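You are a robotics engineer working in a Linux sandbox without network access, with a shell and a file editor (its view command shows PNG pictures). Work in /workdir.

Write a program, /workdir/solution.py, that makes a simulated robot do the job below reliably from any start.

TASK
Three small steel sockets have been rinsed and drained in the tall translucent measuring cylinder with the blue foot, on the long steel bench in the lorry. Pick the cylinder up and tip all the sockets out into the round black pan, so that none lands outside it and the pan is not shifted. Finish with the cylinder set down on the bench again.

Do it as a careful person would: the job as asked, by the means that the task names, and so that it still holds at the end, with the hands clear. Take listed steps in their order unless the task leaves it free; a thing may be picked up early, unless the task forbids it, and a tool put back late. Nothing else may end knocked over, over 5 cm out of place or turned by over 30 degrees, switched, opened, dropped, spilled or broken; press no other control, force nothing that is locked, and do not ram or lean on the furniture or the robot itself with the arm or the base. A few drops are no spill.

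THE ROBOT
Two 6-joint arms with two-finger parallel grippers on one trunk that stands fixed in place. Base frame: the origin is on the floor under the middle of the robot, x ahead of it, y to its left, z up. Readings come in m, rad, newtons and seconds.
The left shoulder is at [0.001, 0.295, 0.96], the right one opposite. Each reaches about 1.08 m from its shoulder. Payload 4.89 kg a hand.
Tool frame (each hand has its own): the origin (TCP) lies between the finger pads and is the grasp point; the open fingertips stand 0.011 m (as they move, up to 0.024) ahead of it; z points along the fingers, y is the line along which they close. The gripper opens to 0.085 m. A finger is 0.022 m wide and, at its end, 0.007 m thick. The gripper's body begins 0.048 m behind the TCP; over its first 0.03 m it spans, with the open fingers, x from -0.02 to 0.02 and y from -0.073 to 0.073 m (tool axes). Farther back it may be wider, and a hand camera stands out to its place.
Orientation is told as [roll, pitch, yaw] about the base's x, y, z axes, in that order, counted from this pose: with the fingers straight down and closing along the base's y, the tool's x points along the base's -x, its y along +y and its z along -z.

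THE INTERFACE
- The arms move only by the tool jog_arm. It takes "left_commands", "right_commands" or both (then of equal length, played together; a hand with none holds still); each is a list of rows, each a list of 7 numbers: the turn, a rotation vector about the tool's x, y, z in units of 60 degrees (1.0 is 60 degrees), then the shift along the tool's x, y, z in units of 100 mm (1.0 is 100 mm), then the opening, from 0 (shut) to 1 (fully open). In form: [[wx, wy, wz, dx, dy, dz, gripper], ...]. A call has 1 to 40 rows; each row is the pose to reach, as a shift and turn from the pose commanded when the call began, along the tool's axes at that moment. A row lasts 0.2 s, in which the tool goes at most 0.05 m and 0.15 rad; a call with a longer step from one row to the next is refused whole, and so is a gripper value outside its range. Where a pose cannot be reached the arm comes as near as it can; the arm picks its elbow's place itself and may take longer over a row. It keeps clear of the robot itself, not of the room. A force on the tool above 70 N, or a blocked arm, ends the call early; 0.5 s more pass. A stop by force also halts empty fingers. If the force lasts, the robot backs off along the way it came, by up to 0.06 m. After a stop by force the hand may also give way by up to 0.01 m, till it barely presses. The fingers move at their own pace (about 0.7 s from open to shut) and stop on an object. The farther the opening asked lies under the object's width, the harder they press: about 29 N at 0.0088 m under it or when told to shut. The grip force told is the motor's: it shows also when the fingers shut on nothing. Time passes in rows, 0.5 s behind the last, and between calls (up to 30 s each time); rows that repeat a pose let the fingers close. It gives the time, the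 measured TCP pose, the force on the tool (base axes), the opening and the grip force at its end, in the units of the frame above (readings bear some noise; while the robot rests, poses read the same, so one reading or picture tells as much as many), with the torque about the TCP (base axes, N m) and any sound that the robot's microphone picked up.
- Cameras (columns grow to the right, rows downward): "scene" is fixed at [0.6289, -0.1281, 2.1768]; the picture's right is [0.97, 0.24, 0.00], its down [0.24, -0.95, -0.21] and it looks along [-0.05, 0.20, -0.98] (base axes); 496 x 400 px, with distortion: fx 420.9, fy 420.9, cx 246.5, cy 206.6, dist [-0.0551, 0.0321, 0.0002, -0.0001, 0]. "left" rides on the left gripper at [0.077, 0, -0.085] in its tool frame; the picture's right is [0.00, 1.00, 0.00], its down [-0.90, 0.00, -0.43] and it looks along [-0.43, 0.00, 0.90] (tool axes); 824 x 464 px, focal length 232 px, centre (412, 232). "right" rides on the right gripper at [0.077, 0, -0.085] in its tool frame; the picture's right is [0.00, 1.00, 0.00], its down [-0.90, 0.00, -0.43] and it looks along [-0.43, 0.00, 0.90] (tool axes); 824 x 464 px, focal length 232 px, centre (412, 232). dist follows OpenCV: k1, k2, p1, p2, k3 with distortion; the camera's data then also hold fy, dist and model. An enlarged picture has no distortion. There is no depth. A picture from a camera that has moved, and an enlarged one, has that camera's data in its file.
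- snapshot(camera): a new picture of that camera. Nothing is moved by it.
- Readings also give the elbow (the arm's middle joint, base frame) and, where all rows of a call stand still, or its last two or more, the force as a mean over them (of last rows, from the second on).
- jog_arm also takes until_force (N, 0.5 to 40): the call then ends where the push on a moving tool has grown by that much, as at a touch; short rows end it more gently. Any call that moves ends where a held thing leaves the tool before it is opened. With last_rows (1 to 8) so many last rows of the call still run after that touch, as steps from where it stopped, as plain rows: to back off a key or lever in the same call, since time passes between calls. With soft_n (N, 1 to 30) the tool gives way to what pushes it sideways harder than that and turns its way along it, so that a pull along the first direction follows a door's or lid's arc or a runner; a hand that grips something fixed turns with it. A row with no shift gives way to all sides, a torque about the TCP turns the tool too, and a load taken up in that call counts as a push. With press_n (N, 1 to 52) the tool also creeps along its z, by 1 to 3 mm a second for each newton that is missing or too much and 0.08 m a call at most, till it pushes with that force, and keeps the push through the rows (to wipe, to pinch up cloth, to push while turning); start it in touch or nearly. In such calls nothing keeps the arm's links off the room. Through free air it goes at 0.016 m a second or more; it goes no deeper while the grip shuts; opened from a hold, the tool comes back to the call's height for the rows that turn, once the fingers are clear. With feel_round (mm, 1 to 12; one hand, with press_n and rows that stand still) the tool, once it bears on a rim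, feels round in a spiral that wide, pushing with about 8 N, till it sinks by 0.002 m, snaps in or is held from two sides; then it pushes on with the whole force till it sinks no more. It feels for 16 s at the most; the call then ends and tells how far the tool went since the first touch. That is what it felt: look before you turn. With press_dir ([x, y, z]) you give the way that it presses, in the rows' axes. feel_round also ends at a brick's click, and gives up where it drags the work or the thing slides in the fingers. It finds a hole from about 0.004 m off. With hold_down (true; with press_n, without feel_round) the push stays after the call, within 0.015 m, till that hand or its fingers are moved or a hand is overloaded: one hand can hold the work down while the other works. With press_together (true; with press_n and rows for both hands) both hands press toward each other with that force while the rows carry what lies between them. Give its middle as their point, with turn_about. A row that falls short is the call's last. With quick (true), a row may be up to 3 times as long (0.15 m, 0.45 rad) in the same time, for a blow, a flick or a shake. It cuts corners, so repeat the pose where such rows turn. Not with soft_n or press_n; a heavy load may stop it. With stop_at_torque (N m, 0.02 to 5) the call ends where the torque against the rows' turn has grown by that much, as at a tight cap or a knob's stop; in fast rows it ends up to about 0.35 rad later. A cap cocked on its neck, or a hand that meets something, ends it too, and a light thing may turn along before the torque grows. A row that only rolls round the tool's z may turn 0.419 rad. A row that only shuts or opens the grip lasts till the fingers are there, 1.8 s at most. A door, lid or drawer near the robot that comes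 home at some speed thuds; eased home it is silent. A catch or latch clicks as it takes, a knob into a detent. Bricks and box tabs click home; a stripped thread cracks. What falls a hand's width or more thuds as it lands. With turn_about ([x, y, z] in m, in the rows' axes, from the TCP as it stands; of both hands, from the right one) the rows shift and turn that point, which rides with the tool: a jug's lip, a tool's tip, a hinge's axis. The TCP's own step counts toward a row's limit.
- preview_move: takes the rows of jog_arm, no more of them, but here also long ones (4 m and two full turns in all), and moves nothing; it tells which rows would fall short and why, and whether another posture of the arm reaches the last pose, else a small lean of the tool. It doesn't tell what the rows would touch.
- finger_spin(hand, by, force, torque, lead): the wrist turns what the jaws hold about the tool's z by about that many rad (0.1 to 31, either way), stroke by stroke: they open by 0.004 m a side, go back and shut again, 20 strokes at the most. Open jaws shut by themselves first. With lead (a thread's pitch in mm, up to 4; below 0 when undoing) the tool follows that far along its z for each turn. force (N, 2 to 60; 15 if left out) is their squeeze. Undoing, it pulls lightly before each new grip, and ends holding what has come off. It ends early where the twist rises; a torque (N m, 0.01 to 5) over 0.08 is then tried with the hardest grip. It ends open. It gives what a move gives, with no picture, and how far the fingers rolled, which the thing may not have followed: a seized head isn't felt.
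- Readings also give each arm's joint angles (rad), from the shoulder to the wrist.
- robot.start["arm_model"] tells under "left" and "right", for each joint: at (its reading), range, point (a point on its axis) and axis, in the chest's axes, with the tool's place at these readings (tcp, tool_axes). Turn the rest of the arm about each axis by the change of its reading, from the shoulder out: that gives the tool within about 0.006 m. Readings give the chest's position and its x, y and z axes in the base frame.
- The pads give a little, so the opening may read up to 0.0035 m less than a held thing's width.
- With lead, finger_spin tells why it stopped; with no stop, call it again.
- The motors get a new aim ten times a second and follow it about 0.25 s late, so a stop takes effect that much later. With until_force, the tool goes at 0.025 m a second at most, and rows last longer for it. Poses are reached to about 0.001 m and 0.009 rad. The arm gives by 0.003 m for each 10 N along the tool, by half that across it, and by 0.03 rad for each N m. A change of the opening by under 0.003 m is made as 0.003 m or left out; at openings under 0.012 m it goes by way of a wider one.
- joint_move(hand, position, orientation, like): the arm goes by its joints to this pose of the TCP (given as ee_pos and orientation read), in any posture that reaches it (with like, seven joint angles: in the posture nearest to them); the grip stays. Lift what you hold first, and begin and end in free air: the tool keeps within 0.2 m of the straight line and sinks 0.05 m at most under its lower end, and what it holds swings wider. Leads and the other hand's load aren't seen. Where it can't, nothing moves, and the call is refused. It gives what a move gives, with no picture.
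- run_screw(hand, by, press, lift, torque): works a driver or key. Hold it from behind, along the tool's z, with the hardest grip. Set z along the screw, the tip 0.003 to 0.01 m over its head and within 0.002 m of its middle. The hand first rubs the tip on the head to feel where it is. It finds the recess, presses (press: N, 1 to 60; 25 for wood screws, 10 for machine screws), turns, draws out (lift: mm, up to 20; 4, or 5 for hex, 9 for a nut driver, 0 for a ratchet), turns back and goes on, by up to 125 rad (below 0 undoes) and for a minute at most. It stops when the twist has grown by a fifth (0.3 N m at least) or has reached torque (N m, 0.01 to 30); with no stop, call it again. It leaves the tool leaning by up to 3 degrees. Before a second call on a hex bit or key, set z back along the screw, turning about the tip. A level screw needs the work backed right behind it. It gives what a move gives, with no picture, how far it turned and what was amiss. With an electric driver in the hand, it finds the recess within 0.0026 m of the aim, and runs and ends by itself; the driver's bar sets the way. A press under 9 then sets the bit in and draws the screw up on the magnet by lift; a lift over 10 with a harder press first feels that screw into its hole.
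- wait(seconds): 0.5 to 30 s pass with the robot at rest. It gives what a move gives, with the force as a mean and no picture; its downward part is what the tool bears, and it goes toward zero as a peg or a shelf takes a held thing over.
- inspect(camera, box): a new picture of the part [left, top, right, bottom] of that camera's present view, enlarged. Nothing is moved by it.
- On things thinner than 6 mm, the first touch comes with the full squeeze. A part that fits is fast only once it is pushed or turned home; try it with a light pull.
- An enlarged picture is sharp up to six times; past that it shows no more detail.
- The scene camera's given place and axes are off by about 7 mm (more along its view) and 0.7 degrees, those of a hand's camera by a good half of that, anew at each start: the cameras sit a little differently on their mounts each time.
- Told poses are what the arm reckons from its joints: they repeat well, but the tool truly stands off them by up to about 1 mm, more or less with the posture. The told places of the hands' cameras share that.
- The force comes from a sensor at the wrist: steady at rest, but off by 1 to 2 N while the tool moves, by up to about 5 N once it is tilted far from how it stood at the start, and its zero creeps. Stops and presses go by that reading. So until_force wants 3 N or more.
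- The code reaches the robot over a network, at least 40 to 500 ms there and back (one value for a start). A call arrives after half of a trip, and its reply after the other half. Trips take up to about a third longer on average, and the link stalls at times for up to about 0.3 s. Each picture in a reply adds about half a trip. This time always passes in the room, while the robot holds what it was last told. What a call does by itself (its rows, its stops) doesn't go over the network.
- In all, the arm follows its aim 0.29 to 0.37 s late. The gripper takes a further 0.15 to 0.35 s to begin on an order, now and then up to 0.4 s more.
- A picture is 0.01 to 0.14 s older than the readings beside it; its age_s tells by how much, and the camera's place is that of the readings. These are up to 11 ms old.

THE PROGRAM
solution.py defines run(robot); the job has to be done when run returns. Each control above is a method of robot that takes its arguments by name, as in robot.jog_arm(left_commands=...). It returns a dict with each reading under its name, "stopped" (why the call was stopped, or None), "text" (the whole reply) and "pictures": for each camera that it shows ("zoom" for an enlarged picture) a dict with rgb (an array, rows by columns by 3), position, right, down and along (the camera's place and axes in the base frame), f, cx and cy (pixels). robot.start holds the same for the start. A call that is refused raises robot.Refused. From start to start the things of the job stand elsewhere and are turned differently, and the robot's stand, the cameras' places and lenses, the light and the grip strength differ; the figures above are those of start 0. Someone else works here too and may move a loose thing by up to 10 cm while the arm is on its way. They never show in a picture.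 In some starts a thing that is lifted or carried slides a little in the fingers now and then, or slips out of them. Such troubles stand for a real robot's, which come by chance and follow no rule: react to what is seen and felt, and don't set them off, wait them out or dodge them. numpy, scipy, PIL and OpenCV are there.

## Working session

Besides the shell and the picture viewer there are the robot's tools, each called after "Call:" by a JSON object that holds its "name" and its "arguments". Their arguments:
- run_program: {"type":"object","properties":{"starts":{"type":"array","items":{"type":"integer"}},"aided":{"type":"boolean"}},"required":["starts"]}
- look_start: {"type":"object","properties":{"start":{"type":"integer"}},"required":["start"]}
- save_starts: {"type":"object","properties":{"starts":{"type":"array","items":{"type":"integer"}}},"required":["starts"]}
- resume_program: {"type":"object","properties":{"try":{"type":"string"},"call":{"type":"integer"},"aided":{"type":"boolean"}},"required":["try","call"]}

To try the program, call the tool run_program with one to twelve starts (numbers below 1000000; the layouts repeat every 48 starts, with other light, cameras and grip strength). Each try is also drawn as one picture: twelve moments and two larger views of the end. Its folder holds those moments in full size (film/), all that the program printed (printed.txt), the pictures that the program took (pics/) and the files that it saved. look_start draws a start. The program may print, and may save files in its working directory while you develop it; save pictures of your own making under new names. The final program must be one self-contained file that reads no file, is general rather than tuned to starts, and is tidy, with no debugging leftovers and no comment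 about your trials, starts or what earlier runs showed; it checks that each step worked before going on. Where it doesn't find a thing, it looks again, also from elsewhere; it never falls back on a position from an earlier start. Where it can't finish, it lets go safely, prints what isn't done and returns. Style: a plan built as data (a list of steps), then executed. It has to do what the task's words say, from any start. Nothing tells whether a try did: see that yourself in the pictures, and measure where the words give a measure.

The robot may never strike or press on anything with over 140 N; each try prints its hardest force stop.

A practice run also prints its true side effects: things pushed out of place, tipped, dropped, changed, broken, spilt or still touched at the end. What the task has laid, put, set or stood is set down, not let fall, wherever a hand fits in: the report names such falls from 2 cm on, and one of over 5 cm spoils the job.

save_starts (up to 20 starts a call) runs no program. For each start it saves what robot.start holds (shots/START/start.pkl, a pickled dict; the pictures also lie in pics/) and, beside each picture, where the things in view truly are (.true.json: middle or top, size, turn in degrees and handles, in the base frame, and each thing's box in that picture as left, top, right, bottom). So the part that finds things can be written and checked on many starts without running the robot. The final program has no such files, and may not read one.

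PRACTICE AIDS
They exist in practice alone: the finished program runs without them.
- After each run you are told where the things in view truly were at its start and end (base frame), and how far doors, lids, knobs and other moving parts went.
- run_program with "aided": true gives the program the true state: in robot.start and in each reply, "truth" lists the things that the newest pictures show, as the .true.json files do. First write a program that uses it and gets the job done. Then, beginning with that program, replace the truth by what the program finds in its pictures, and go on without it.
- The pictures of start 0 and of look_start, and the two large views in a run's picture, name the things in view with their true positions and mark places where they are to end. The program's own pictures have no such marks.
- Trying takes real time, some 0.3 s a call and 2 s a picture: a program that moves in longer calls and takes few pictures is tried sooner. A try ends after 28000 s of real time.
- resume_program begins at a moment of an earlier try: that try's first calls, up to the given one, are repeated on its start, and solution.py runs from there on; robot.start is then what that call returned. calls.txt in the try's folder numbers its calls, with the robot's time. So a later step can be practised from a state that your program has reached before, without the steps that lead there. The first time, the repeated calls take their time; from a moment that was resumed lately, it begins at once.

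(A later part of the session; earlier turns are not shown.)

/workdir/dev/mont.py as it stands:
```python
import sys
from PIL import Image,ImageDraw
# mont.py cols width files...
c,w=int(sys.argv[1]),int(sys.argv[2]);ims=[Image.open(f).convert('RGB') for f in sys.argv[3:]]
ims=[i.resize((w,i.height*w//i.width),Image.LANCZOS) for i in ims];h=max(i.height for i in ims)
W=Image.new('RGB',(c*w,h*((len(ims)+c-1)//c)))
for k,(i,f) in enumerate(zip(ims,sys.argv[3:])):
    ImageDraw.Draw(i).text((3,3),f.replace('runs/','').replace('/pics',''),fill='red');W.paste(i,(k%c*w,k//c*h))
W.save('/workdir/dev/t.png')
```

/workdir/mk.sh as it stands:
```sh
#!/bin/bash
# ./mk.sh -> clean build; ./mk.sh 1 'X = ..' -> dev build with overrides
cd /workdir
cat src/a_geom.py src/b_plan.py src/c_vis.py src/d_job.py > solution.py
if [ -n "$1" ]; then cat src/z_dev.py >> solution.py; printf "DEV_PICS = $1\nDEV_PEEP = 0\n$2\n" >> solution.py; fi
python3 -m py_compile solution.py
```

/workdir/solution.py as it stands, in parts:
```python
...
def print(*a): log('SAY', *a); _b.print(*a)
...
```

Call:
{"name": "run_program", "arguments": {"starts": [323,303,308,305,299,309], "aided": true}}

```text
start 323: the program ran to its end; ended at 108 s after 50 calls; force stops 0; side effects: none; picture: runs/017_start323/film.png
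truly, at the start (base frame, m): measuring cylinder middle [0.75, -0.141, 1.131], turned 180.0 degrees; drain pan middle [0.922, 0.297, 1.086], turned 109.0 degrees; 6 mm socket middle [0.759, -0.152, 1.069], turned 180.0 degrees; 7 mm socket middle [0.759, -0.13, 1.069], turned 180.0 degrees; 10 mm socket middle [0.737, -0.141, 1.069], turned 180.0 degrees
truly, at the end (base frame, m): measuring cylinder middle [0.746, -0.139, 1.131], turned 179.0 degrees; drain pan middle [0.923, 0.298, 1.086], turned 109.0 degrees; 6 mm socket middle [0.944, 0.392, 1.061], turned -108.0 degrees; 7 mm socket middle [0.967, 0.312, 1.062], turned -118.0 degrees; 10 mm socket middle [0.929, 0.353, 1.064], turned 116.0 degrees; vice jaw middle [0.71, 0.7, 1.132], slid to 0.0 (shut 0.0, open 0.09); vice handle middle [0.545, 0.7, 1.084], turned to 0.0 degrees (shut 0.0, open 5400.0)
truly, parts that move: vice handle turns from 0 (shut) to 5400 (open) degrees: 0 at the start, 0 to 0 on the way, 0 at the end; vice jaw slides from 0 (shut) to 90 (open) mm: 0 at the start, 0 to 0 on the way, 0 at the end
Giving up, because tipping the cylinder again brought no more sockets into view.
Not done: 0 of 3 sockets were seen in the pan.

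start 303: the program ran to its end; ended at 110 s after 54 calls; force stops 0; side effects: none; picture: runs/017_start303/film.png
truly, at the start (base frame, m): measuring cylinder middle [0.706, -0.251, 1.131], turned -180.0 degrees; drain pan middle [0.943, 0.067, 1.086], turned -44.0 degrees; 6 mm socket middle [0.715, -0.262, 1.069], turned 180.0 degrees; 7 mm socket middle [0.715, -0.24, 1.069], turned -180.0 degrees; 10 mm socket middle [0.693, -0.251, 1.069], turned -180.0 degrees
truly, at the end (base frame, m): measuring cylinder middle [0.698, -0.246, 1.131], turned 167.0 degrees; drain pan middle [0.943, 0.068, 1.086], turned -44.0 degrees; 6 mm socket middle [0.985, 0.103, 1.062], turned -119.0 degrees; 7 mm socket middle [0.872, 0.108, 1.062], turned -146.0 degrees; 10 mm socket middle [0.953, 0.158, 1.069], turned 128.0 degrees; vice handle middle [0.595, 0.7, 1.084], turned to 0.0 degrees (shut 0.0, open 5400.0); vice jaw middle [0.76, 0.7, 1.132], slid to 0.0 (shut 0.0, open 0.09)
truly, parts that move: vice handle turns from 0 (shut) to 5400 (open) degrees: 0 at the start, 0 to 0 on the way, 0 at the end; vice jaw slides from 0 (shut) to 90 (open) mm: 0 at the start, 0 to 0 on the way, 0 at the end
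Giving up, because tipping the cylinder again brought no more sockets into view.
Not done: 0 of 3 sockets were seen in the pan.

start 308: the program ran to its end; ended at 119 s after 54 calls; force stops 0; side effects: none; picture: runs/017_start308/film.png
truly, at the start (base frame, m): measuring cylinder middle [0.8, 0.004, 1.131], turned -180.0 degrees; drain pan middle [0.824, 0.475, 1.086], turned 114.0 degrees; 6 mm socket middle [0.809, -0.007, 1.069], turned 180.0 degrees; 7 mm socket middle [0.809, 0.015, 1.069], turned -180.0 degrees; 10 mm socket middle [0.787, 0.004, 1.069], turned -180.0 degrees
truly, at the end (base frame, m): measuring cylinder middle [0.796, 0.008, 1.131], turned -177.0 degrees; drain pan middle [0.824, 0.476, 1.086], turned 114.0 degrees; 6 mm socket middle [0.784, 0.503, 1.062], turned -126.0 degrees; 7 mm socket middle [0.802, 0.528, 1.062], turned 55.0 degrees; 10 mm socket middle [0.744, 0.507, 1.064], turned -135.0 degrees
truly, parts that move: vice jaw slides from 0 (shut) to 90 (open) mm: 0 at the start, 0 to 0 on the way, 0 at the end; vice handle turns from 0 (shut) to 5400 (open) degrees: 0 at the start, 0 to 0 on the way, 0 at the end
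Giving up, because tipping the cylinder again brought no more sockets into view.
Not done: 0 of 3 sockets were seen in the pan.

start 305: the program ran to its end; ended at 107 s after 54 calls; force stops 0; side effects: none; picture: runs/017_start305/film.png
truly, at the start (base frame, m): measuring cylinder middle [0.853, -0.201, 1.131], turned -180.0 degrees; drain pan middle [0.762, 0.257, 1.086], turned -127.0 degrees; 6 mm socket middle [0.862, -0.212, 1.069], turned 180.0 degrees; 10 mm socket middle [0.84, -0.201, 1.069], turned -180.0 degrees
truly, at the end (base frame, m): measuring cylinder middle [0.854, -0.2, 1.131], turned -172.0 degrees; drain pan middle [0.761, 0.258, 1.086], turned -127.0 degrees; 6 mm socket middle [0.702, 0.315, 1.061], turned -36.0 degrees; 7 mm socket middle [0.717, 0.311, 1.062], turned -31.0 degrees; 10 mm socket middle [0.744, 0.323, 1.064], turned -63.0 degrees
Giving up, because tipping the cylinder again brought no more sockets into view.
Not done: 0 of 3 sockets were seen in the pan.

start 299: the program ran to its end; ended at 117 s after 50 calls; force stops 0; side effects: none; picture: runs/017_start299/film.png
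truly, at the start (base frame, m): measuring cylinder middle [0.8, -0.025, 1.131], turned 180.0 degrees; drain pan middle [0.729, 0.425, 1.086], turned 157.0 degrees; 7 mm socket middle [0.809, -0.014, 1.069], turned 180.0 degrees; 10 mm socket middle [0.787, -0.025, 1.069], turned 180.0 degrees
truly, at the end (base frame, m): measuring cylinder middle [0.798, -0.023, 1.131], turned -178.0 degrees; drain pan middle [0.729, 0.426, 1.086], turned 157.0 degrees; 6 mm socket middle [0.747, 0.483, 1.062], turned 75.0 degrees; 7 mm socket middle [0.72, 0.51, 1.062], turned -2.0 degrees; 10 mm socket middle [0.7, 0.482, 1.064], turned -179.0 degrees
truly, parts that move: vice jaw slides from 0 (shut) to 90 (open) mm: 0 at the start, 0 to 0 on the way, 0 at the end; vice handle turns from 0 (shut) to 5400 (open) degrees: 0 at the start, 0 to 0 on the way, 0 at the end
Giving up, because tipping the cylinder again brought no more sockets into view.
Not done: 0 of 3 sockets were seen in the pan.

start 309: the program ran to its end; ended at 97 s after 54 calls; force stops 0; side effects: none; picture: runs/017_start309/film.png
truly, at the start (base frame, m): measuring cylinder middle [0.865, -0.151, 1.131], turned 180.0 degrees; drain pan middle [1.006, 0.109, 1.086], turned -24.0 degrees; 6 mm socket middle [0.874, -0.162, 1.069], turned 180.0 degrees; 10 mm socket middle [0.852, -0.151, 1.069], turned 180.0 degrees
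truly, at the end (base frame, m): measuring cylinder middle [0.881, -0.084, 1.131], turned -173.0 degrees; drain pan middle [1.005, 0.11, 1.086], turned -24.0 degrees; 6 mm socket middle [1.062, 0.187, 1.061], turned -119.0 degrees; 7 mm socket middle [1.095, 0.132, 1.062], turned -167.0 degrees; 10 mm socket middle [0.973, 0.169, 1.064], turned -54.0 degrees
Looking again, because the cylinder has slid down in the fingers.
Giving up, because tipping the cylinder again brought no more sockets into view.
Not done: 0 of 3 sockets were seen in the pan.
```

```bash
cd /workdir && python3 dev/rep.py 017 | cut -c1-170; python3 dev/mont.py 3 450 runs/017_start305/pics/*zoom*.png runs/017_start309/pics/*zoom*.png; grep -n "STEP\|rim_h\|SAY\|jog_arm" runs/017_start309/log.txt | sed -n 10,36p | cut -c1-170
```

```text
017_start299 116.1 ['step 3,1 raw 5 err 1 pan 6'] off  [78, 78, 74, 76] [3, 3, 3] SAY Giving up, because tipping the cylinder again brought no more sockets into view. SAY
017_start303 109.7 ['step 1,1 raw 3 err 1 pan 2'] off  [82, 82, 83, 83] [2, 3, 2, 2] SAY Giving up, because tipping the cylinder again brought no more sockets into view. 
017_start305 106.8 ['step 2,1 raw 2 err 0 pan 5'] off  [72, 72, 72, 72] [3, 3, 3, 4] SAY Giving up, because tipping the cylinder again brought no more sockets into view. 
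017_start308 118.4 ['step 1,1 raw 4 err 2 pan 7'] off  [78, 78, 78, 78] [3, 3, 3, 3] SAY Giving up, because tipping the cylinder again brought no more sockets into view. 
017_start309 97.2 ['step 2,1 raw 0 err 4 pan 4'] off  [81, 82, 81, 64] [3, 3, 3, 3] | cylinder has slid down in the fingers. SAY Giving up, because tipping the cylinder a
017_start323 107.3 ['step 0,1 raw 1 err 0 pan 6'] off  [76, 76, 76, 76] [3, 3, 3] SAY Giving up, because tipping the cylinder again brought no more sockets into view. SAY
37:29.6 jog_arm left [0.8001, -0.1214, 1.1329] w 0.0852 0.0 F [0.1, -1.5, 0.7] [0.04, 0.18, 0.18] None []
42:32.3 jog_arm left [0.8662, -0.1564, 1.1327] w 0.0852 0.1 F [-0.2, -1.7, 0.8] [0.05, 0.17, 0.23] None []
44:STEP pick_up left
45:34.6 jog_arm left [0.8662, -0.1563, 1.1328] w 0.058 24.7 F [-0.1, -1.7, 0.7] [0.04, 0.15, 0.23] None []
47:    rim_height 0.081
48:37.0 jog_arm left [0.8661, -0.1564, 1.1725] w 0.058 25.0 F [-0.1, -2.0, -0.9] [0.05, 0.19, 0.26] None []
50:    rim_height 0.0815
52:STEP tip left
56:39.6 jog_arm left [0.8872, -0.0856, 1.1727] w 0.058 24.4 F [0.0, -2.1, -0.5] [0.03, 0.23, 0.27] None []
58:    rim_height 0.081
62:45.0 jog_arm left [0.9192, 0.0127, 1.1951] w 0.058 24.4 F [0.0, -2.1, -1.1] [0.08, 0.15, 0.29] None []
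66:52.9 jog_arm left [0.9407, 0.0794, 1.2267] w 0.058 24.7 F [-0.3, -2.0, -0.3] [0.05, 0.15, 0.28] None []
68:61.4 jog_arm left [0.8862, -0.0849, 1.1736] w 0.058 24.6 F [0.0, -1.9, -0.2] [0.0, 0.16, 0.25] None []
70:    rim_height 0.0635
71:SAY Looking again, because the cylinder has slid down in the fingers.
72:STEP set_down left
73:64.2 jog_arm left [0.8861, -0.0855, 1.1524] w 0.058 24.4 F [-0.2, -1.6, 2.4] [0.07, 0.37, 0.24] stopped in row 10 (left hand): the force on the tool changed by as much
74:65.4 jog_arm left [0.886, -0.0854, 1.1523] w 0.058 24.7 F [-0.3, -1.6, 3.2] [0.08, 0.43, 0.24] stopped in row 3 (left hand): the force on the tool changed by as much a
75:67.4 jog_arm left [0.886, -0.0854, 1.1523] w 0.0852 0.0 F [-0.1, -1.5, 1.2] [0.03, 0.26, 0.22] None []
77:STEP withdraw left
78:69.5 jog_arm left [0.8199, -0.0629, 1.1521] w 0.0852 0.1 F [0.7, -2.0, 0.6] [0.03, 0.16, 0.25] None []
79:71.9 jog_arm left [0.8196, -0.0629, 1.3008] w 0.0852 0.1 F [0.0, -1.7, 0.3] [0.04, 0.14, 0.22] None []
80:76.6 jog_arm left [0.5892, 0.3538, 1.3137] w 0.0852 0.0 F [0.1, -2.0, 0.6] [-0.02, 0.18, 0.3] None []
82:STEP survey
91:80.4 jog_arm left [0.7747, 0.1829, 1.3009] w 0.0852 0.1 F [-0.2, -1.9, 0.6] [0.1, 0.16, 0.19] None []
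95:83.7 jog_arm left [0.5909, 0.3566, 1.3137] w 0.0852 0.0 F [0.1, -1.9, 0.7] [0.0, 0.18, 0.28] None []
96:86.7 jog_arm left [0.8209, 0.2657, 1.301] w 0.0852 0.1 F [0.1, -1.7, 0.7] [0.16, 0.16, 0.17] None []
```

View /workdir/dev/t.png

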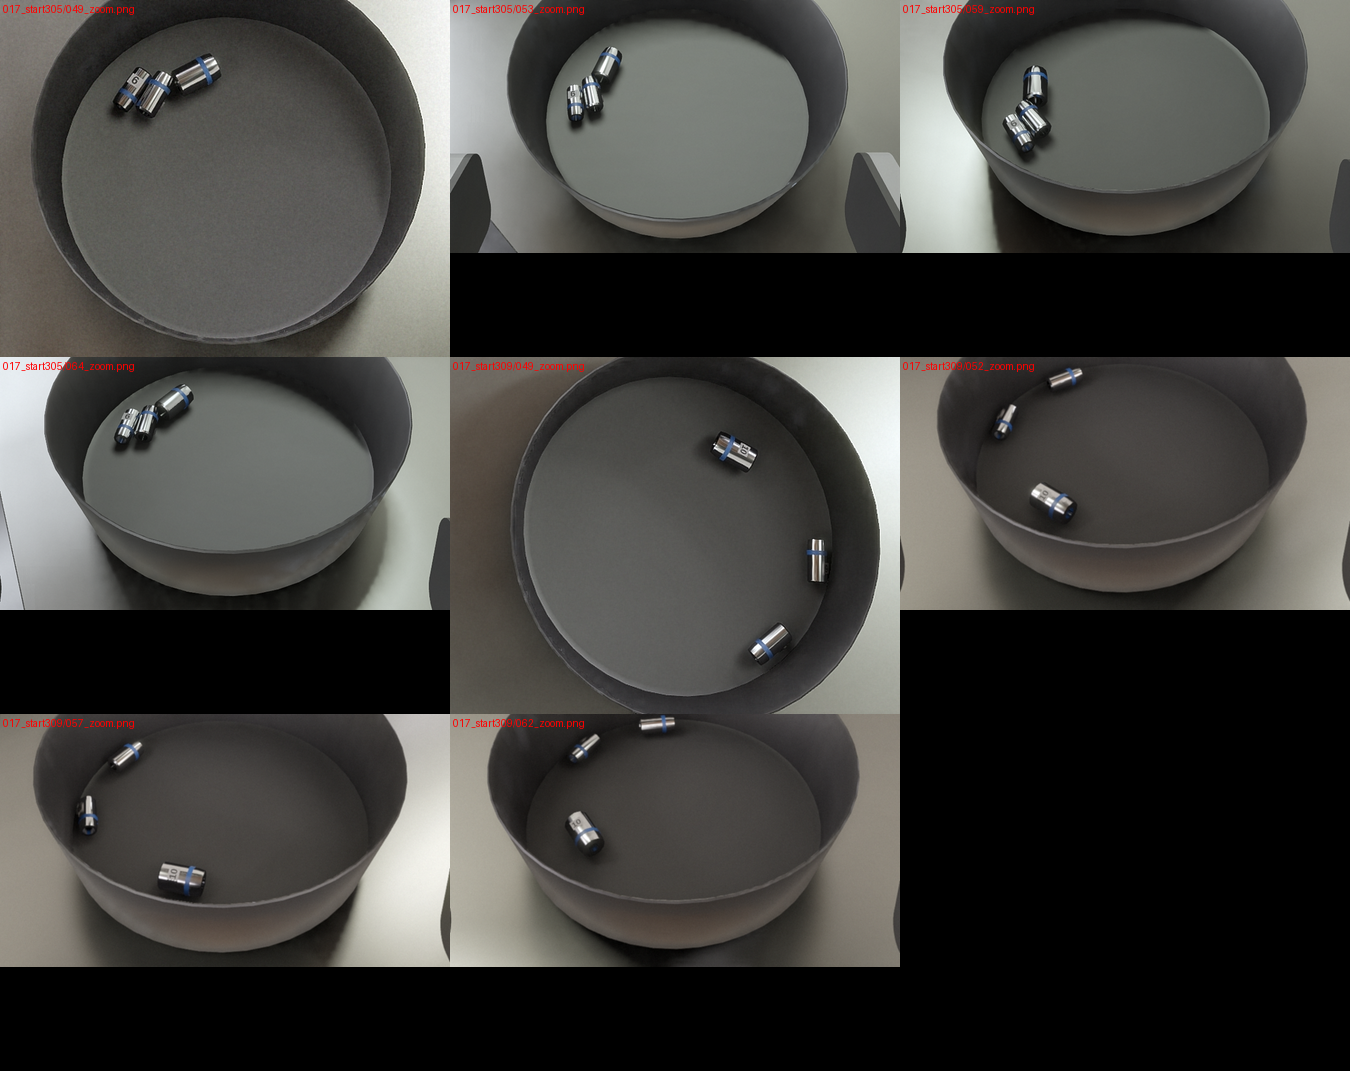

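```bash
cd /workdir && ./mk.sh && awk 'length>120' solution.py; python3 - <<'E'
import ast,re,collections
s=open('solution.py').read();t=ast.parse(s)
names=collections.Counter(re.findall(r'\w+',s))
for n in ast.walk(t):
    if isinstance(n,(ast.FunctionDef,ast.ClassDef)) and names[n.name]<2: print('unused',n.name)
    if isinstance(n,ast.Name) and isinstance(n.ctx,ast.Store) and names[n.id]<2: print('unused',n.id)
    if isinstance(n,ast.alias) and names[n.asname or n.name]<2: print('unused',n.name)
E
grep -n "truth\|open(\|DEV" solution.py; tail -25 solution.py
```

```text
unused run


def execute(steps):
    for step, *arguments in steps:
        step(*arguments)


def run(robot):
    job = Job(robot)
    for _ in range(ROUNDS):
        try:
            execute(job.plan_to_clear())
            job.survey()
            if not job.undone():
                print("Done: the sockets lie in the pan and the cylinder stands on the bench.")
                return
            execute(job.plan_to_pour())
        except (Retry, robot.Refused) as trouble:
            print(f"Looking again, because {trouble}.")
        except GiveUp as reason:
            print(f"Giving up, because {reason}.")
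            break
    with suppress(Retry, robot.Refused):
        execute(job.plan_to_clear())
    print("Not done: " + "; ".join(job.undone()) + ".")
```

Call:
{"name": "run_program", "arguments": {"starts": [324,325,326,327,328,329,330,331,332,333,334,335]}}

```text
start 324: the program ran to its end; ended at 103 s after 43 calls; force stops 0; side effects: none; picture: runs/018_start324/film.png
truly, at the start (base frame, m): measuring cylinder middle [0.711, -0.251, 1.131], turned 180.0 degrees; drain pan middle [0.91, 0.034, 1.086], turned 86.0 degrees; 6 mm socket middle [0.72, -0.262, 1.069], turned 180.0 degrees; 7 mm socket middle [0.72, -0.24, 1.069], turned 180.0 degrees; 10 mm socket middle [0.698, -0.251, 1.069], turned 180.0 degrees
truly, at the end (base frame, m): measuring cylinder middle [0.704, -0.252, 1.131], turned 178.0 degrees; drain pan middle [0.909, 0.035, 1.086], turned 86.0 degrees; 6 mm socket middle [0.921, 0.094, 1.061], turned 106.0 degrees; 7 mm socket middle [0.897, 0.115, 1.062], turned 2.0 degrees; 10 mm socket middle [0.869, 0.115, 1.064], turned 152.0 degrees
Done: the sockets lie in the pan and the cylinder stands on the bench.

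start 325: the program ran to its end; ended at 80 s after 42 calls; force stops 0; side effects: none; picture: runs/018_start325/film.png
truly, at the start (base frame, m): measuring cylinder middle [0.8, -0.3, 1.131], turned 180.0 degrees; drain pan middle [0.744, -0.026, 1.086], turned 73.0 degrees; 6 mm socket middle [0.809, -0.311, 1.069], turned 180.0 degrees; 7 mm socket middle [0.809, -0.289, 1.069], turned 180.0 degrees; 10 mm socket middle [0.787, -0.3, 1.069], turned 180.0 degrees
truly, at the end (base frame, m): measuring cylinder middle [0.796, -0.3, 1.131], turned 180.0 degrees; drain pan middle [0.744, -0.026, 1.086], turned 74.0 degrees; 6 mm socket middle [0.751, 0.067, 1.061], turned -80.0 degrees; 7 mm socket middle [0.772, 0.037, 1.062], turned -129.0 degrees; 10 mm socket middle [0.728, 0.056, 1.069], turned 167.0 degrees
Done: the sockets lie in the pan and the cylinder stands on the bench.

start 326: the program ran to its end; ended at 147 s after 66 calls; force stops 0; side effects: none; picture: runs/018_start326/film.png
truly, at the start (base frame, m): measuring cylinder middle [0.959, -0.151, 1.131], turned -180.0 degrees; drain pan middle [0.96, 0.345, 1.086], turned -37.0 degrees; 7 mm socket middle [0.968, -0.14, 1.069], turned -180.0 degrees; 10 mm socket middle [0.946, -0.151, 1.069], turned 180.0 degrees
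truly, at the end (base frame, m): measuring cylinder middle [0.867, 0.071, 1.131], turned -165.0 degrees; drain pan middle [0.96, 0.346, 1.086], turned -37.0 degrees; 6 mm socket middle [0.98, 0.44, 1.062], turned -105.0 degrees; 7 mm socket middle [0.882, 0.395, 1.062], turned -177.0 degrees; 10 mm socket middle [0.953, 0.439, 1.069], turned 130.0 degrees
Done: the sockets lie in the pan and the cylinder stands on the bench.

start 327: the program ran to its end; ended at 105 s after 46 calls; force stops 0; side effects: none; picture: runs/018_start327/film.png
truly, at the start (base frame, m): measuring cylinder middle [0.8, -0.076, 1.131], turned 180.0 degrees; drain pan middle [0.873, 0.179, 1.086], turned -137.0 degrees; 6 mm socket middle [0.809, -0.087, 1.069], turned 180.0 degrees; 7 mm socket middle [0.809, -0.065, 1.069], turned 180.0 degrees; 10 mm socket middle [0.787, -0.076, 1.069], turned 180.0 degrees
truly, at the end (base frame, m): measuring cylinder middle [0.797, -0.075, 1.131], turned -180.0 degrees; drain pan middle [0.873, 0.18, 1.086], turned -137.0 degrees; 6 mm socket middle [0.873, 0.272, 1.062], turned -118.0 degrees; 7 mm socket middle [0.95, 0.129, 1.062], turned 148.0 degrees; 10 mm socket middle [0.834, 0.259, 1.064], turned -6.0 degrees
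Done: the sockets lie in the pan and the cylinder stands on the bench.

start 328: the program ran to its end; ended at 96 s after 42 calls; force stops 0; side effects: none; picture: runs/018_start328/film.png
truly, at the start (base frame, m): measuring cylinder middle [0.928, -0.251, 1.131], turned 180.0 degrees; drain pan middle [0.72, 0.129, 1.086], turned -90.0 degrees; 6 mm socket middle [0.937, -0.262, 1.069], turned 180.0 degrees; 7 mm socket middle [0.937, -0.24, 1.069], turned 180.0 degrees; 10 mm socket middle [0.915, -0.251, 1.069], turned 180.0 degrees
truly, at the end (base frame, m): measuring cylinder middle [0.924, -0.251, 1.131], turned -179.0 degrees; drain pan middle [0.719, 0.131, 1.086], turned -90.0 degrees; 6 mm socket middle [0.725, 0.154, 1.062], turned -9.0 degrees; 7 mm socket middle [0.7, 0.188, 1.062], turned 110.0 degrees; 10 mm socket middle [0.692, 0.208, 1.064], turned -52.0 degrees
Done: the sockets lie in the pan and the cylinder stands on the bench.

start 329: the program ran to its end; ended at 79 s after 42 calls; force stops 0; side effects: none; picture: runs/018_start329/film.png
truly, at the start (base frame, m): measuring cylinder middle [0.75, -0.153, 1.131], turned 180.0 degrees; drain pan middle [0.719, 0.135, 1.086], turned -45.0 degrees; 6 mm socket middle [0.759, -0.164, 1.069], turned 180.0 degrees; 7 mm socket middle [0.759, -0.142, 1.069], turned 180.0 degrees; 10 mm socket middle [0.737, -0.153, 1.069], turned 180.0 degrees
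truly, at the end (base frame, m): measuring cylinder middle [0.746, -0.154, 1.131], turned -180.0 degrees; drain pan middle [0.719, 0.136, 1.086], turned -45.0 degrees; 6 mm socket middle [0.731, 0.199, 1.061], turned 100.0 degrees; 7 mm socket middle [0.745, 0.179, 1.062], turned -5.0 degrees; 10 mm socket middle [0.671, 0.218, 1.071], turned 55.0 degrees
Done: the sockets lie in the pan and the cylinder stands on the bench.

start 330: the program ran to its end; ended at 119 s after 65 calls; force stops 0; side effects: none; picture: runs/018_start330/film.png
truly, at the start (base frame, m): measuring cylinder middle [0.8, -0.039, 1.131], turned -180.0 degrees; drain pan middle [0.964, 0.343, 1.086], turned -28.0 degrees; 6 mm socket middle [0.809, -0.05, 1.069], turned 180.0 degrees; 7 mm socket middle [0.809, -0.028, 1.069], turned -180.0 degrees; 10 mm socket middle [0.787, -0.039, 1.069], turned -180.0 degrees
truly, at the end (base frame, m): measuring cylinder middle [0.799, -0.037, 1.131], turned -180.0 degrees; drain pan middle [0.964, 0.345, 1.086], turned -28.0 degrees; 6 mm socket middle [0.994, 0.405, 1.061], turned 7.0 degrees; 7 mm socket middle [0.996, 0.432, 1.062], turned 81.0 degrees; 10 mm socket middle [0.961, 0.429, 1.064], turned -173.0 degrees
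Looking again, because the cylinder has slid down in the fingers.
Done: the sockets lie in the pan and the cylinder stands on the bench.

start 331: the program ran to its end; ended at 85 s after 42 calls; force stops 0; side effects: none; picture: runs/018_start331/film.png
truly, at the start (base frame, m): measuring cylinder middle [0.8, -0.022, 1.131], turned 180.0 degrees; drain pan middle [0.729, 0.212, 1.086], turned -82.0 degrees; 6 mm socket middle [0.809, -0.033, 1.069], turned 180.0 degrees; 7 mm socket middle [0.809, -0.011, 1.069], turned 180.0 degrees; 10 mm socket middle [0.787, -0.022, 1.069], turned 180.0 degrees
truly, at the end (base frame, m): measuring cylinder middle [0.796, -0.023, 1.131], turned -180.0 degrees; drain pan middle [0.729, 0.212, 1.086], turned -82.0 degrees; 6 mm socket middle [0.695, 0.292, 1.069], turned -57.0 degrees; 7 mm socket middle [0.734, 0.3, 1.062], turned 10.0 degrees; 10 mm socket middle [0.674, 0.281, 1.069], turned 131.0 degrees
Done: the sockets lie in the pan and the cylinder stands on the bench.

start 332: the program ran to its end; ended at 149 s after 66 calls; force stops 0; side effects: none; picture: runs/018_start332/film.png
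truly, at the start (base frame, m): measuring cylinder middle [0.893, -0.201, 1.131], turned 180.0 degrees; drain pan middle [1.025, 0.247, 1.086], turned 128.0 degrees; 7 mm socket middle [0.902, -0.19, 1.069], turned 180.0 degrees; 10 mm socket middle [0.88, -0.201, 1.069], turned 180.0 degrees
truly, at the end (base frame, m): measuring cylinder middle [0.899, 0.018, 1.131], turned -172.0 degrees; drain pan middle [1.025, 0.247, 1.086], turned 128.0 degrees; 6 mm socket middle [1.062, 0.333, 1.062], turned -108.0 degrees; 7 mm socket middle [0.992, 0.316, 1.062], turned -168.0 degrees; 10 mm socket middle [1.024, 0.338, 1.064], turned -113.0 degrees
Done: the sockets lie in the pan and the cylinder stands on the bench.

start 333: the program ran to its end; ended at 83 s after 42 calls; force stops 0; side effects: none; picture: runs/018_start333/film.png
truly, at the start (base frame, m): measuring cylinder middle [0.8, -0.261, 1.131], turned 180.0 degrees; drain pan middle [0.762, 0.097, 1.086], turned 165.0 degrees; 6 mm socket middle [0.809, -0.272, 1.069], turned 180.0 degrees; 7 mm socket middle [0.809, -0.25, 1.069], turned 180.0 degrees; 10 mm socket middle [0.787, -0.261, 1.069], turned 180.0 degrees
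truly, at the end (base frame, m): measuring cylinder middle [0.796, -0.26, 1.131], turned -178.0 degrees; drain pan middle [0.762, 0.099, 1.086], turned 165.0 degrees; 6 mm socket middle [0.752, 0.154, 1.062], turned -159.0 degrees; 7 mm socket middle [0.816, 0.055, 1.062], turned -65.0 degrees; 10 mm socket middle [0.754, 0.179, 1.064], turned -74.0 degrees
Done: the sockets lie in the pan and the cylinder stands on the bench.

start 334: the program ran to its end; ended at 119 s after 68 calls; force stops 0; side effects: none; picture: runs/018_start334/film.png
truly, at the start (base frame, m): measuring cylinder middle [0.672, -0.201, 1.131], turned 180.0 degrees; drain pan middle [0.928, 0.121, 1.086], turned -178.0 degrees; 6 mm socket middle [0.681, -0.212, 1.069], turned 180.0 degrees; 7 mm socket middle [0.681, -0.19, 1.069], turned 180.0 degrees; 10 mm socket middle [0.659, -0.201, 1.069], turned 180.0 degrees
truly, at the end (base frame, m): measuring cylinder middle [0.835, -0.09, 1.131], turned -172.0 degrees; drain pan middle [0.928, 0.121, 1.086], turned -178.0 degrees; 6 mm socket middle [0.977, 0.194, 1.062], turned -15.0 degrees; 7 mm socket middle [0.956, 0.181, 1.062], turned 163.0 degrees; 10 mm socket middle [0.954, 0.205, 1.064], turned 98.0 degrees
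truly, parts that move: vice jaw slides from 0 (shut) to 90 (open) mm: 0 at the start, 0 to 0 on the way, 0 at the end
Looking again, because the cylinder has slid down in the fingers.
Done: the sockets lie in the pan and the cylinder stands on the bench.

start 335: the program ran to its end; ended at 87 s after 42 calls; force stops 0; side effects: none; picture: runs/018_start335/film.png
truly, at the start (base frame, m): measuring cylinder middle [0.75, -0.106, 1.131], turned 180.0 degrees; drain pan middle [0.838, 0.175, 1.086], turned -41.0 degrees; 6 mm socket middle [0.759, -0.117, 1.069], turned 180.0 degrees; 7 mm socket middle [0.759, -0.095, 1.069], turned 180.0 degrees; 10 mm socket middle [0.737, -0.106, 1.069], turned 180.0 degrees
truly, at the end (base frame, m): measuring cylinder middle [0.748, -0.104, 1.131], turned 180.0 degrees; drain pan middle [0.838, 0.175, 1.086], turned -41.0 degrees; 6 mm socket middle [0.836, 0.214, 1.062], turned 77.0 degrees; 7 mm socket middle [0.875, 0.255, 1.062], turned 126.0 degrees; 10 mm socket middle [0.916, 0.178, 1.064], turned 103.0 degrees
Done: the sockets lie in the pan and the cylinder stands on the bench.
```

Call:
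{"name": "run_program", "arguments": {"starts": [336,337,338,339,340,341,342,343,344,345,346,347]}}

```text
start 336: the program ran to its end; ended at 136 s after 67 calls; force stops 0; side effects: none; picture: runs/019_start336/film.png
truly, at the start (base frame, m): measuring cylinder middle [0.736, -0.201, 1.131], turned 180.0 degrees; drain pan middle [0.821, 0.155, 1.086], turned -63.0 degrees; 6 mm socket middle [0.745, -0.212, 1.069], turned 180.0 degrees; 7 mm socket middle [0.745, -0.19, 1.069], turned 180.0 degrees; 10 mm socket middle [0.723, -0.201, 1.069], turned 180.0 degrees
truly, at the end (base frame, m): measuring cylinder middle [0.734, -0.197, 1.131], turned 177.0 degrees; drain pan middle [0.821, 0.157, 1.086], turned -63.0 degrees; 6 mm socket middle [0.885, 0.224, 1.061], turned -62.0 degrees; 7 mm socket middle [0.861, 0.225, 1.062], turned -23.0 degrees; 10 mm socket middle [0.817, 0.248, 1.064], turned -43.0 degrees
truly, parts that move: vice jaw slides from 0 (shut) to 90 (open) mm: 0 at the start, 0 to 0 on the way, 0 at the end
Looking again, because the cylinder has slid down in the fingers.
Done: the sockets lie in the pan and the cylinder stands on the bench.

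start 337: the program ran to its end; ended at 92 s after 42 calls; force stops 0; side effects: none; picture: runs/019_start337/film.png
truly, at the start (base frame, m): measuring cylinder middle [0.75, -0.084, 1.131], turned 180.0 degrees; drain pan middle [0.795, 0.439, 1.086], turned -172.0 degrees; 6 mm socket middle [0.759, -0.095, 1.069], turned 180.0 degrees; 7 mm socket middle [0.759, -0.073, 1.069], turned 180.0 degrees; 10 mm socket middle [0.737, -0.084, 1.069], turned 180.0 degrees
truly, at the end (base frame, m): measuring cylinder middle [0.747, -0.081, 1.131], turned -179.0 degrees; drain pan middle [0.795, 0.44, 1.086], turned -172.0 degrees; 6 mm socket middle [0.831, 0.505, 1.062], turned -52.0 degrees; 7 mm socket middle [0.796, 0.531, 1.069], turned -144.0 degrees; 10 mm socket middle [0.777, 0.508, 1.064], turned -175.0 degrees; vice jaw middle [0.71, 0.7, 1.132], slid to 0.0 (shut 0.0, open 0.09); vice handle middle [0.545, 0.7, 1.084], turned to 0.0 degrees (shut 0.0, open 5400.0)
truly, parts that move: vice handle turns from 0 (shut) to 5400 (open) degrees: 0 at the start, 0 to 0 on the way, 0 at the end; vice jaw slides from 0 (shut) to 90 (open) mm: 0 at the start, 0 to 0 on the way, 0 at the end
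Done: the sockets lie in the pan and the cylinder stands on the bench.

start 338: the program ran to its end; ended at 127 s after 69 calls; force stops 0; side effects: none; picture: runs/019_start338/film.png
truly, at the start (base frame, m): measuring cylinder middle [0.652, -0.251, 1.131], turned 180.0 degrees; drain pan middle [0.774, 0.264, 1.086], turned -101.0 degrees; 7 mm socket middle [0.661, -0.24, 1.069], turned 180.0 degrees; 10 mm socket middle [0.639, -0.251, 1.069], turned 180.0 degrees
truly, at the end (base frame, m): measuring cylinder middle [0.723, 0.047, 1.131], turned -136.0 degrees; drain pan middle [0.774, 0.265, 1.086], turned -101.0 degrees; 6 mm socket middle [0.819, 0.349, 1.062], turned 66.0 degrees; 7 mm socket middle [0.796, 0.334, 1.062], turned -178.0 degrees; 10 mm socket middle [0.75, 0.336, 1.064], turned -167.0 degrees; vice jaw middle [0.71, 0.7, 1.132], slid to 0.0 (shut 0.0, open 0.09); vice handle middle [0.545, 0.7, 1.084], turned to 0.0 degrees (shut 0.0, open 5400.0)
truly, parts that move: vice handle turns from 0 (shut) to 5400 (open) degrees: 0 at the start, 0 to 0 on the way, 0 at the end; vice jaw slides from 0 (shut) to 90 (open) mm: 0 at the start, 0 to 0 on the way, 0 at the end
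Looking again, because the cylinder has slid down in the fingers.
Done: the sockets lie in the pan and the cylinder stands on the bench.

start 339: the program ran to its end; ended at 85 s after 42 calls; force stops 0; side effects: none; picture: runs/019_start339/film.png
truly, at the start (base frame, m): measuring cylinder middle [0.6, -0.237, 1.131], turned 180.0 degrees; drain pan middle [0.775, 0.225, 1.086], turned -57.0 degrees; 6 mm socket middle [0.609, -0.248, 1.069], turned 180.0 degrees; 7 mm socket middle [0.609, -0.226, 1.069], turned 180.0 degrees; 10 mm socket middle [0.587, -0.237, 1.069], turned 180.0 degrees
truly, at the end (base frame, m): measuring cylinder middle [0.598, -0.234, 1.131], turned 180.0 degrees; drain pan middle [0.775, 0.225, 1.086], turned -57.0 degrees; 6 mm socket middle [0.803, 0.303, 1.062], turned 17.0 degrees; 7 mm socket middle [0.778, 0.31, 1.062], turned -170.0 degrees; 10 mm socket middle [0.75, 0.297, 1.064], turned 144.0 degrees; vice jaw middle [0.56, 0.75, 1.132], slid to 0.0 (shut 0.0, open 0.09)
truly, parts that move: vice jaw slides from 0 (shut) to 90 (open) mm: 0 at the start, 0 to 0 on the way, 0 at the end
Done: the sockets lie in the pan and the cylinder stands on the bench.

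start 340: the program ran to its end; ended at 86 s after 42 calls; force stops 0; side effects: none; picture: runs/019_start340/film.png
truly, at the start (base frame, m): measuring cylinder middle [0.8, -0.215, 1.131], turned 180.0 degrees; drain pan middle [0.951, 0.14, 1.086], turned -99.0 degrees; 6 mm socket middle [0.809, -0.226, 1.069], turned 180.0 degrees; 7 mm socket middle [0.809, -0.204, 1.069], turned 180.0 degrees; 10 mm socket middle [0.787, -0.215, 1.069], turned 180.0 degrees
truly, at the end (base frame, m): measuring cylinder middle [0.797, -0.213, 1.131], turned 179.0 degrees; drain pan middle [0.951, 0.14, 1.086], turned -98.0 degrees; 6 mm socket middle [1.01, 0.202, 1.062], turned -5.0 degrees; 7 mm socket middle [0.992, 0.219, 1.062], turned -176.0 degrees; 10 mm socket middle [0.902, 0.186, 1.064], turned 39.0 degrees; vice handle middle [0.595, 0.7, 1.084], turned to 0.0 degrees (shut 0.0, open 5400.0); vice jaw middle [0.76, 0.7, 1.132], slid to 0.0 (shut 0.0, open 0.09)
truly, parts that move: vice handle turns from 0 (shut) to 5400 (open) degrees: 0 at the start, 0 to 0 on the way, 0 at the end; vice jaw slides from 0 (shut) to 90 (open) mm: 0 at the start, 0 to 0 on the way, 0 at the end
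Done: the sockets lie in the pan and the cylinder stands on the bench.

start 341: the program ran to its end; ended at 82 s after 42 calls; force stops 0; side effects: none; picture: runs/019_start341/film.png
truly, at the start (base frame, m): measuring cylinder middle [0.8, -0.153, 1.131], turned -180.0 degrees; drain pan middle [0.734, 0.237, 1.086], turned 27.0 degrees; 6 mm socket middle [0.809, -0.164, 1.069], turned 180.0 degrees; 7 mm socket middle [0.809, -0.142, 1.069], turned -180.0 degrees; 10 mm socket middle [0.787, -0.153, 1.069], turned -180.0 degrees
truly, at the end (base frame, m): measuring cylinder middle [0.798, -0.152, 1.131], turned -178.0 degrees; drain pan middle [0.734, 0.238, 1.086], turned 27.0 degrees; 6 mm socket middle [0.693, 0.315, 1.061], turned -152.0 degrees; 7 mm socket middle [0.661, 0.257, 1.062], turned -97.0 degrees; 10 mm socket middle [0.674, 0.303, 1.069], turned -148.0 degrees
Done: the sockets lie in the pan and the cylinder stands on the bench.

start 342: the program ran to its end; ended at 96 s after 42 calls; force stops 0; side effects: none; picture: runs/019_start342/film.png
truly, at the start (base frame, m): measuring cylinder middle [0.8, -0.195, 1.131], turned 180.0 degrees; drain pan middle [0.876, 0.34, 1.086], turned 160.0 degrees; 6 mm socket middle [0.809, -0.206, 1.069], turned 180.0 degrees; 7 mm socket middle [0.809, -0.184, 1.069], turned 180.0 degrees; 10 mm socket middle [0.787, -0.195, 1.069], turned 180.0 degrees
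truly, at the end (base frame, m): measuring cylinder middle [0.796, -0.194, 1.131], turned 174.0 degrees; drain pan middle [0.876, 0.34, 1.086], turned 160.0 degrees; 6 mm socket middle [0.902, 0.422, 1.062], turned -147.0 degrees; 7 mm socket middle [0.852, 0.371, 1.062], turned 56.0 degrees; 10 mm socket middle [0.853, 0.427, 1.069], turned 155.0 degrees; vice handle middle [0.595, 0.7, 1.084], turned to 0.0 degrees (shut 0.0, open 5400.0); vice jaw middle [0.76, 0.7, 1.132], slid to 0.0 (shut 0.0, open 0.09)
truly, parts that move: vice handle turns from 0 (shut) to 5400 (open) degrees: 0 at the start, 0 to 0 on the way, 0 at the end; vice jaw slides from 0 (shut) to 90 (open) mm: 0 at the start, 0 to 0 on the way, 0 at the end
Done: the sockets lie in the pan and the cylinder stands on the bench.

start 343: the program ran to its end; ended at 124 s after 65 calls; force stops 0; side effects: none; picture: runs/019_start343/film.png
truly, at the start (base frame, m): measuring cylinder middle [0.8, -0.316, 1.131], turned -180.0 degrees; drain pan middle [0.883, 0.061, 1.086], turned 141.0 degrees; 6 mm socket middle [0.809, -0.327, 1.069], turned 180.0 degrees; 7 mm socket middle [0.809, -0.305, 1.069], turned -180.0 degrees; 10 mm socket middle [0.787, -0.316, 1.069], turned 180.0 degrees
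truly, at the end (base frame, m): measuring cylinder middle [0.8, -0.316, 1.131], turned -179.0 degrees; drain pan middle [0.882, 0.062, 1.086], turned 141.0 degrees; 6 mm socket middle [0.864, 0.147, 1.061], turned -174.0 degrees; 7 mm socket middle [0.956, 0.114, 1.062], turned 158.0 degrees; 10 mm socket middle [0.847, 0.143, 1.064], turned -172.0 degrees
Looking again, because the cylinder has slid down in the fingers.
Done: the sockets lie in the pan and the cylinder stands on the bench.

start 344: the program ran to its end; ended at 81 s after 42 calls; force stops 0; side effects: none; picture: runs/019_start344/film.png
truly, at the start (base frame, m): measuring cylinder middle [0.8, -0.265, 1.131], turned 180.0 degrees; drain pan middle [0.805, 0.074, 1.086], turned 50.0 degrees; 6 mm socket middle [0.809, -0.276, 1.069], turned 180.0 degrees; 7 mm socket middle [0.809, -0.254, 1.069], turned 180.0 degrees; 10 mm socket middle [0.787, -0.265, 1.069], turned 180.0 degrees
truly, at the end (base frame, m): measuring cylinder middle [0.797, -0.264, 1.131], turned -178.0 degrees; drain pan middle [0.805, 0.074, 1.086], turned 50.0 degrees; 6 mm socket middle [0.832, 0.159, 1.061], turned 172.0 degrees; 7 mm socket middle [0.809, 0.144, 1.062], turned 168.0 degrees; 10 mm socket middle [0.786, 0.131, 1.064], turned 176.0 degrees
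Done: the sockets lie in the pan and the cylinder stands on the bench.

start 345: the program ran to its end; ended at 117 s after 68 calls; force stops 0; side effects: none; picture: runs/019_start345/film.png
truly, at the start (base frame, m): measuring cylinder middle [0.8, -0.254, 1.131], turned 180.0 degrees; drain pan middle [0.894, 0.127, 1.086], turned 15.0 degrees; 6 mm socket middle [0.809, -0.265, 1.069], turned 180.0 degrees; 10 mm socket middle [0.787, -0.254, 1.069], turned 180.0 degrees
truly, at the end (base frame, m): measuring cylinder middle [0.905, -0.098, 1.131], turned -166.0 degrees; drain pan middle [0.893, 0.128, 1.086], turned 14.0 degrees; 6 mm socket middle [0.905, 0.223, 1.061], turned -101.0 degrees; 7 mm socket middle [0.902, 0.202, 1.062], turned 29.0 degrees; 10 mm socket middle [0.915, 0.145, 1.064], turned 164.0 degrees
Looking again, because the cylinder has slid down in the fingers.
Done: the sockets lie in the pan and the cylinder stands on the bench.

start 346: the program ran to its end; ended at 120 s after 66 calls; force stops 0; side effects: none; picture: runs/019_start346/film.png
truly, at the start (base frame, m): measuring cylinder middle [0.958, -0.151, 1.131], turned 180.0 degrees; drain pan middle [0.93, 0.21, 1.086], turned -7.0 degrees; 6 mm socket middle [0.967, -0.162, 1.069], turned 180.0 degrees; 7 mm socket middle [0.967, -0.14, 1.069], turned 180.0 degrees; 10 mm socket middle [0.945, -0.151, 1.069], turned 180.0 degrees
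truly, at the end (base frame, m): measuring cylinder middle [0.849, -0.098, 1.131], turned 179.0 degrees; drain pan middle [0.93, 0.211, 1.086], turned -7.0 degrees; 6 mm socket middle [0.972, 0.244, 1.062], turned 63.0 degrees; 7 mm socket middle [0.956, 0.296, 1.062], turned -139.0 degrees; 10 mm socket middle [0.924, 0.285, 1.064], turned -126.0 degrees
Done: the sockets lie in the pan and the cylinder stands on the bench.

start 347: the program ran to its end; ended at 87 s after 42 calls; force stops 0; side effects: none; picture: runs/019_start347/film.png
truly, at the start (base frame, m): measuring cylinder middle [0.8, -0.025, 1.131], turned 180.0 degrees; drain pan middle [0.729, 0.425, 1.086], turned 157.0 degrees; 6 mm socket middle [0.809, -0.036, 1.069], turned 180.0 degrees; 7 mm socket middle [0.809, -0.014, 1.069], turned 180.0 degrees; 10 mm socket middle [0.787, -0.025, 1.069], turned 180.0 degrees
truly, at the end (base frame, m): measuring cylinder middle [0.797, -0.024, 1.131], turned -180.0 degrees; drain pan middle [0.729, 0.426, 1.086], turned 157.0 degrees; 6 mm socket middle [0.78, 0.504, 1.062], turned 72.0 degrees; 7 mm socket middle [0.762, 0.475, 1.062], turned -103.0 degrees; 10 mm socket middle [0.702, 0.501, 1.069], turned -102.0 degrees
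truly, parts that move: vice jaw slides from 0 (shut) to 90 (open) mm: 0 at the start, 0 to 0 on the way, 0 at the end
Done: the sockets lie in the pan and the cylinder stands on the bench.
```

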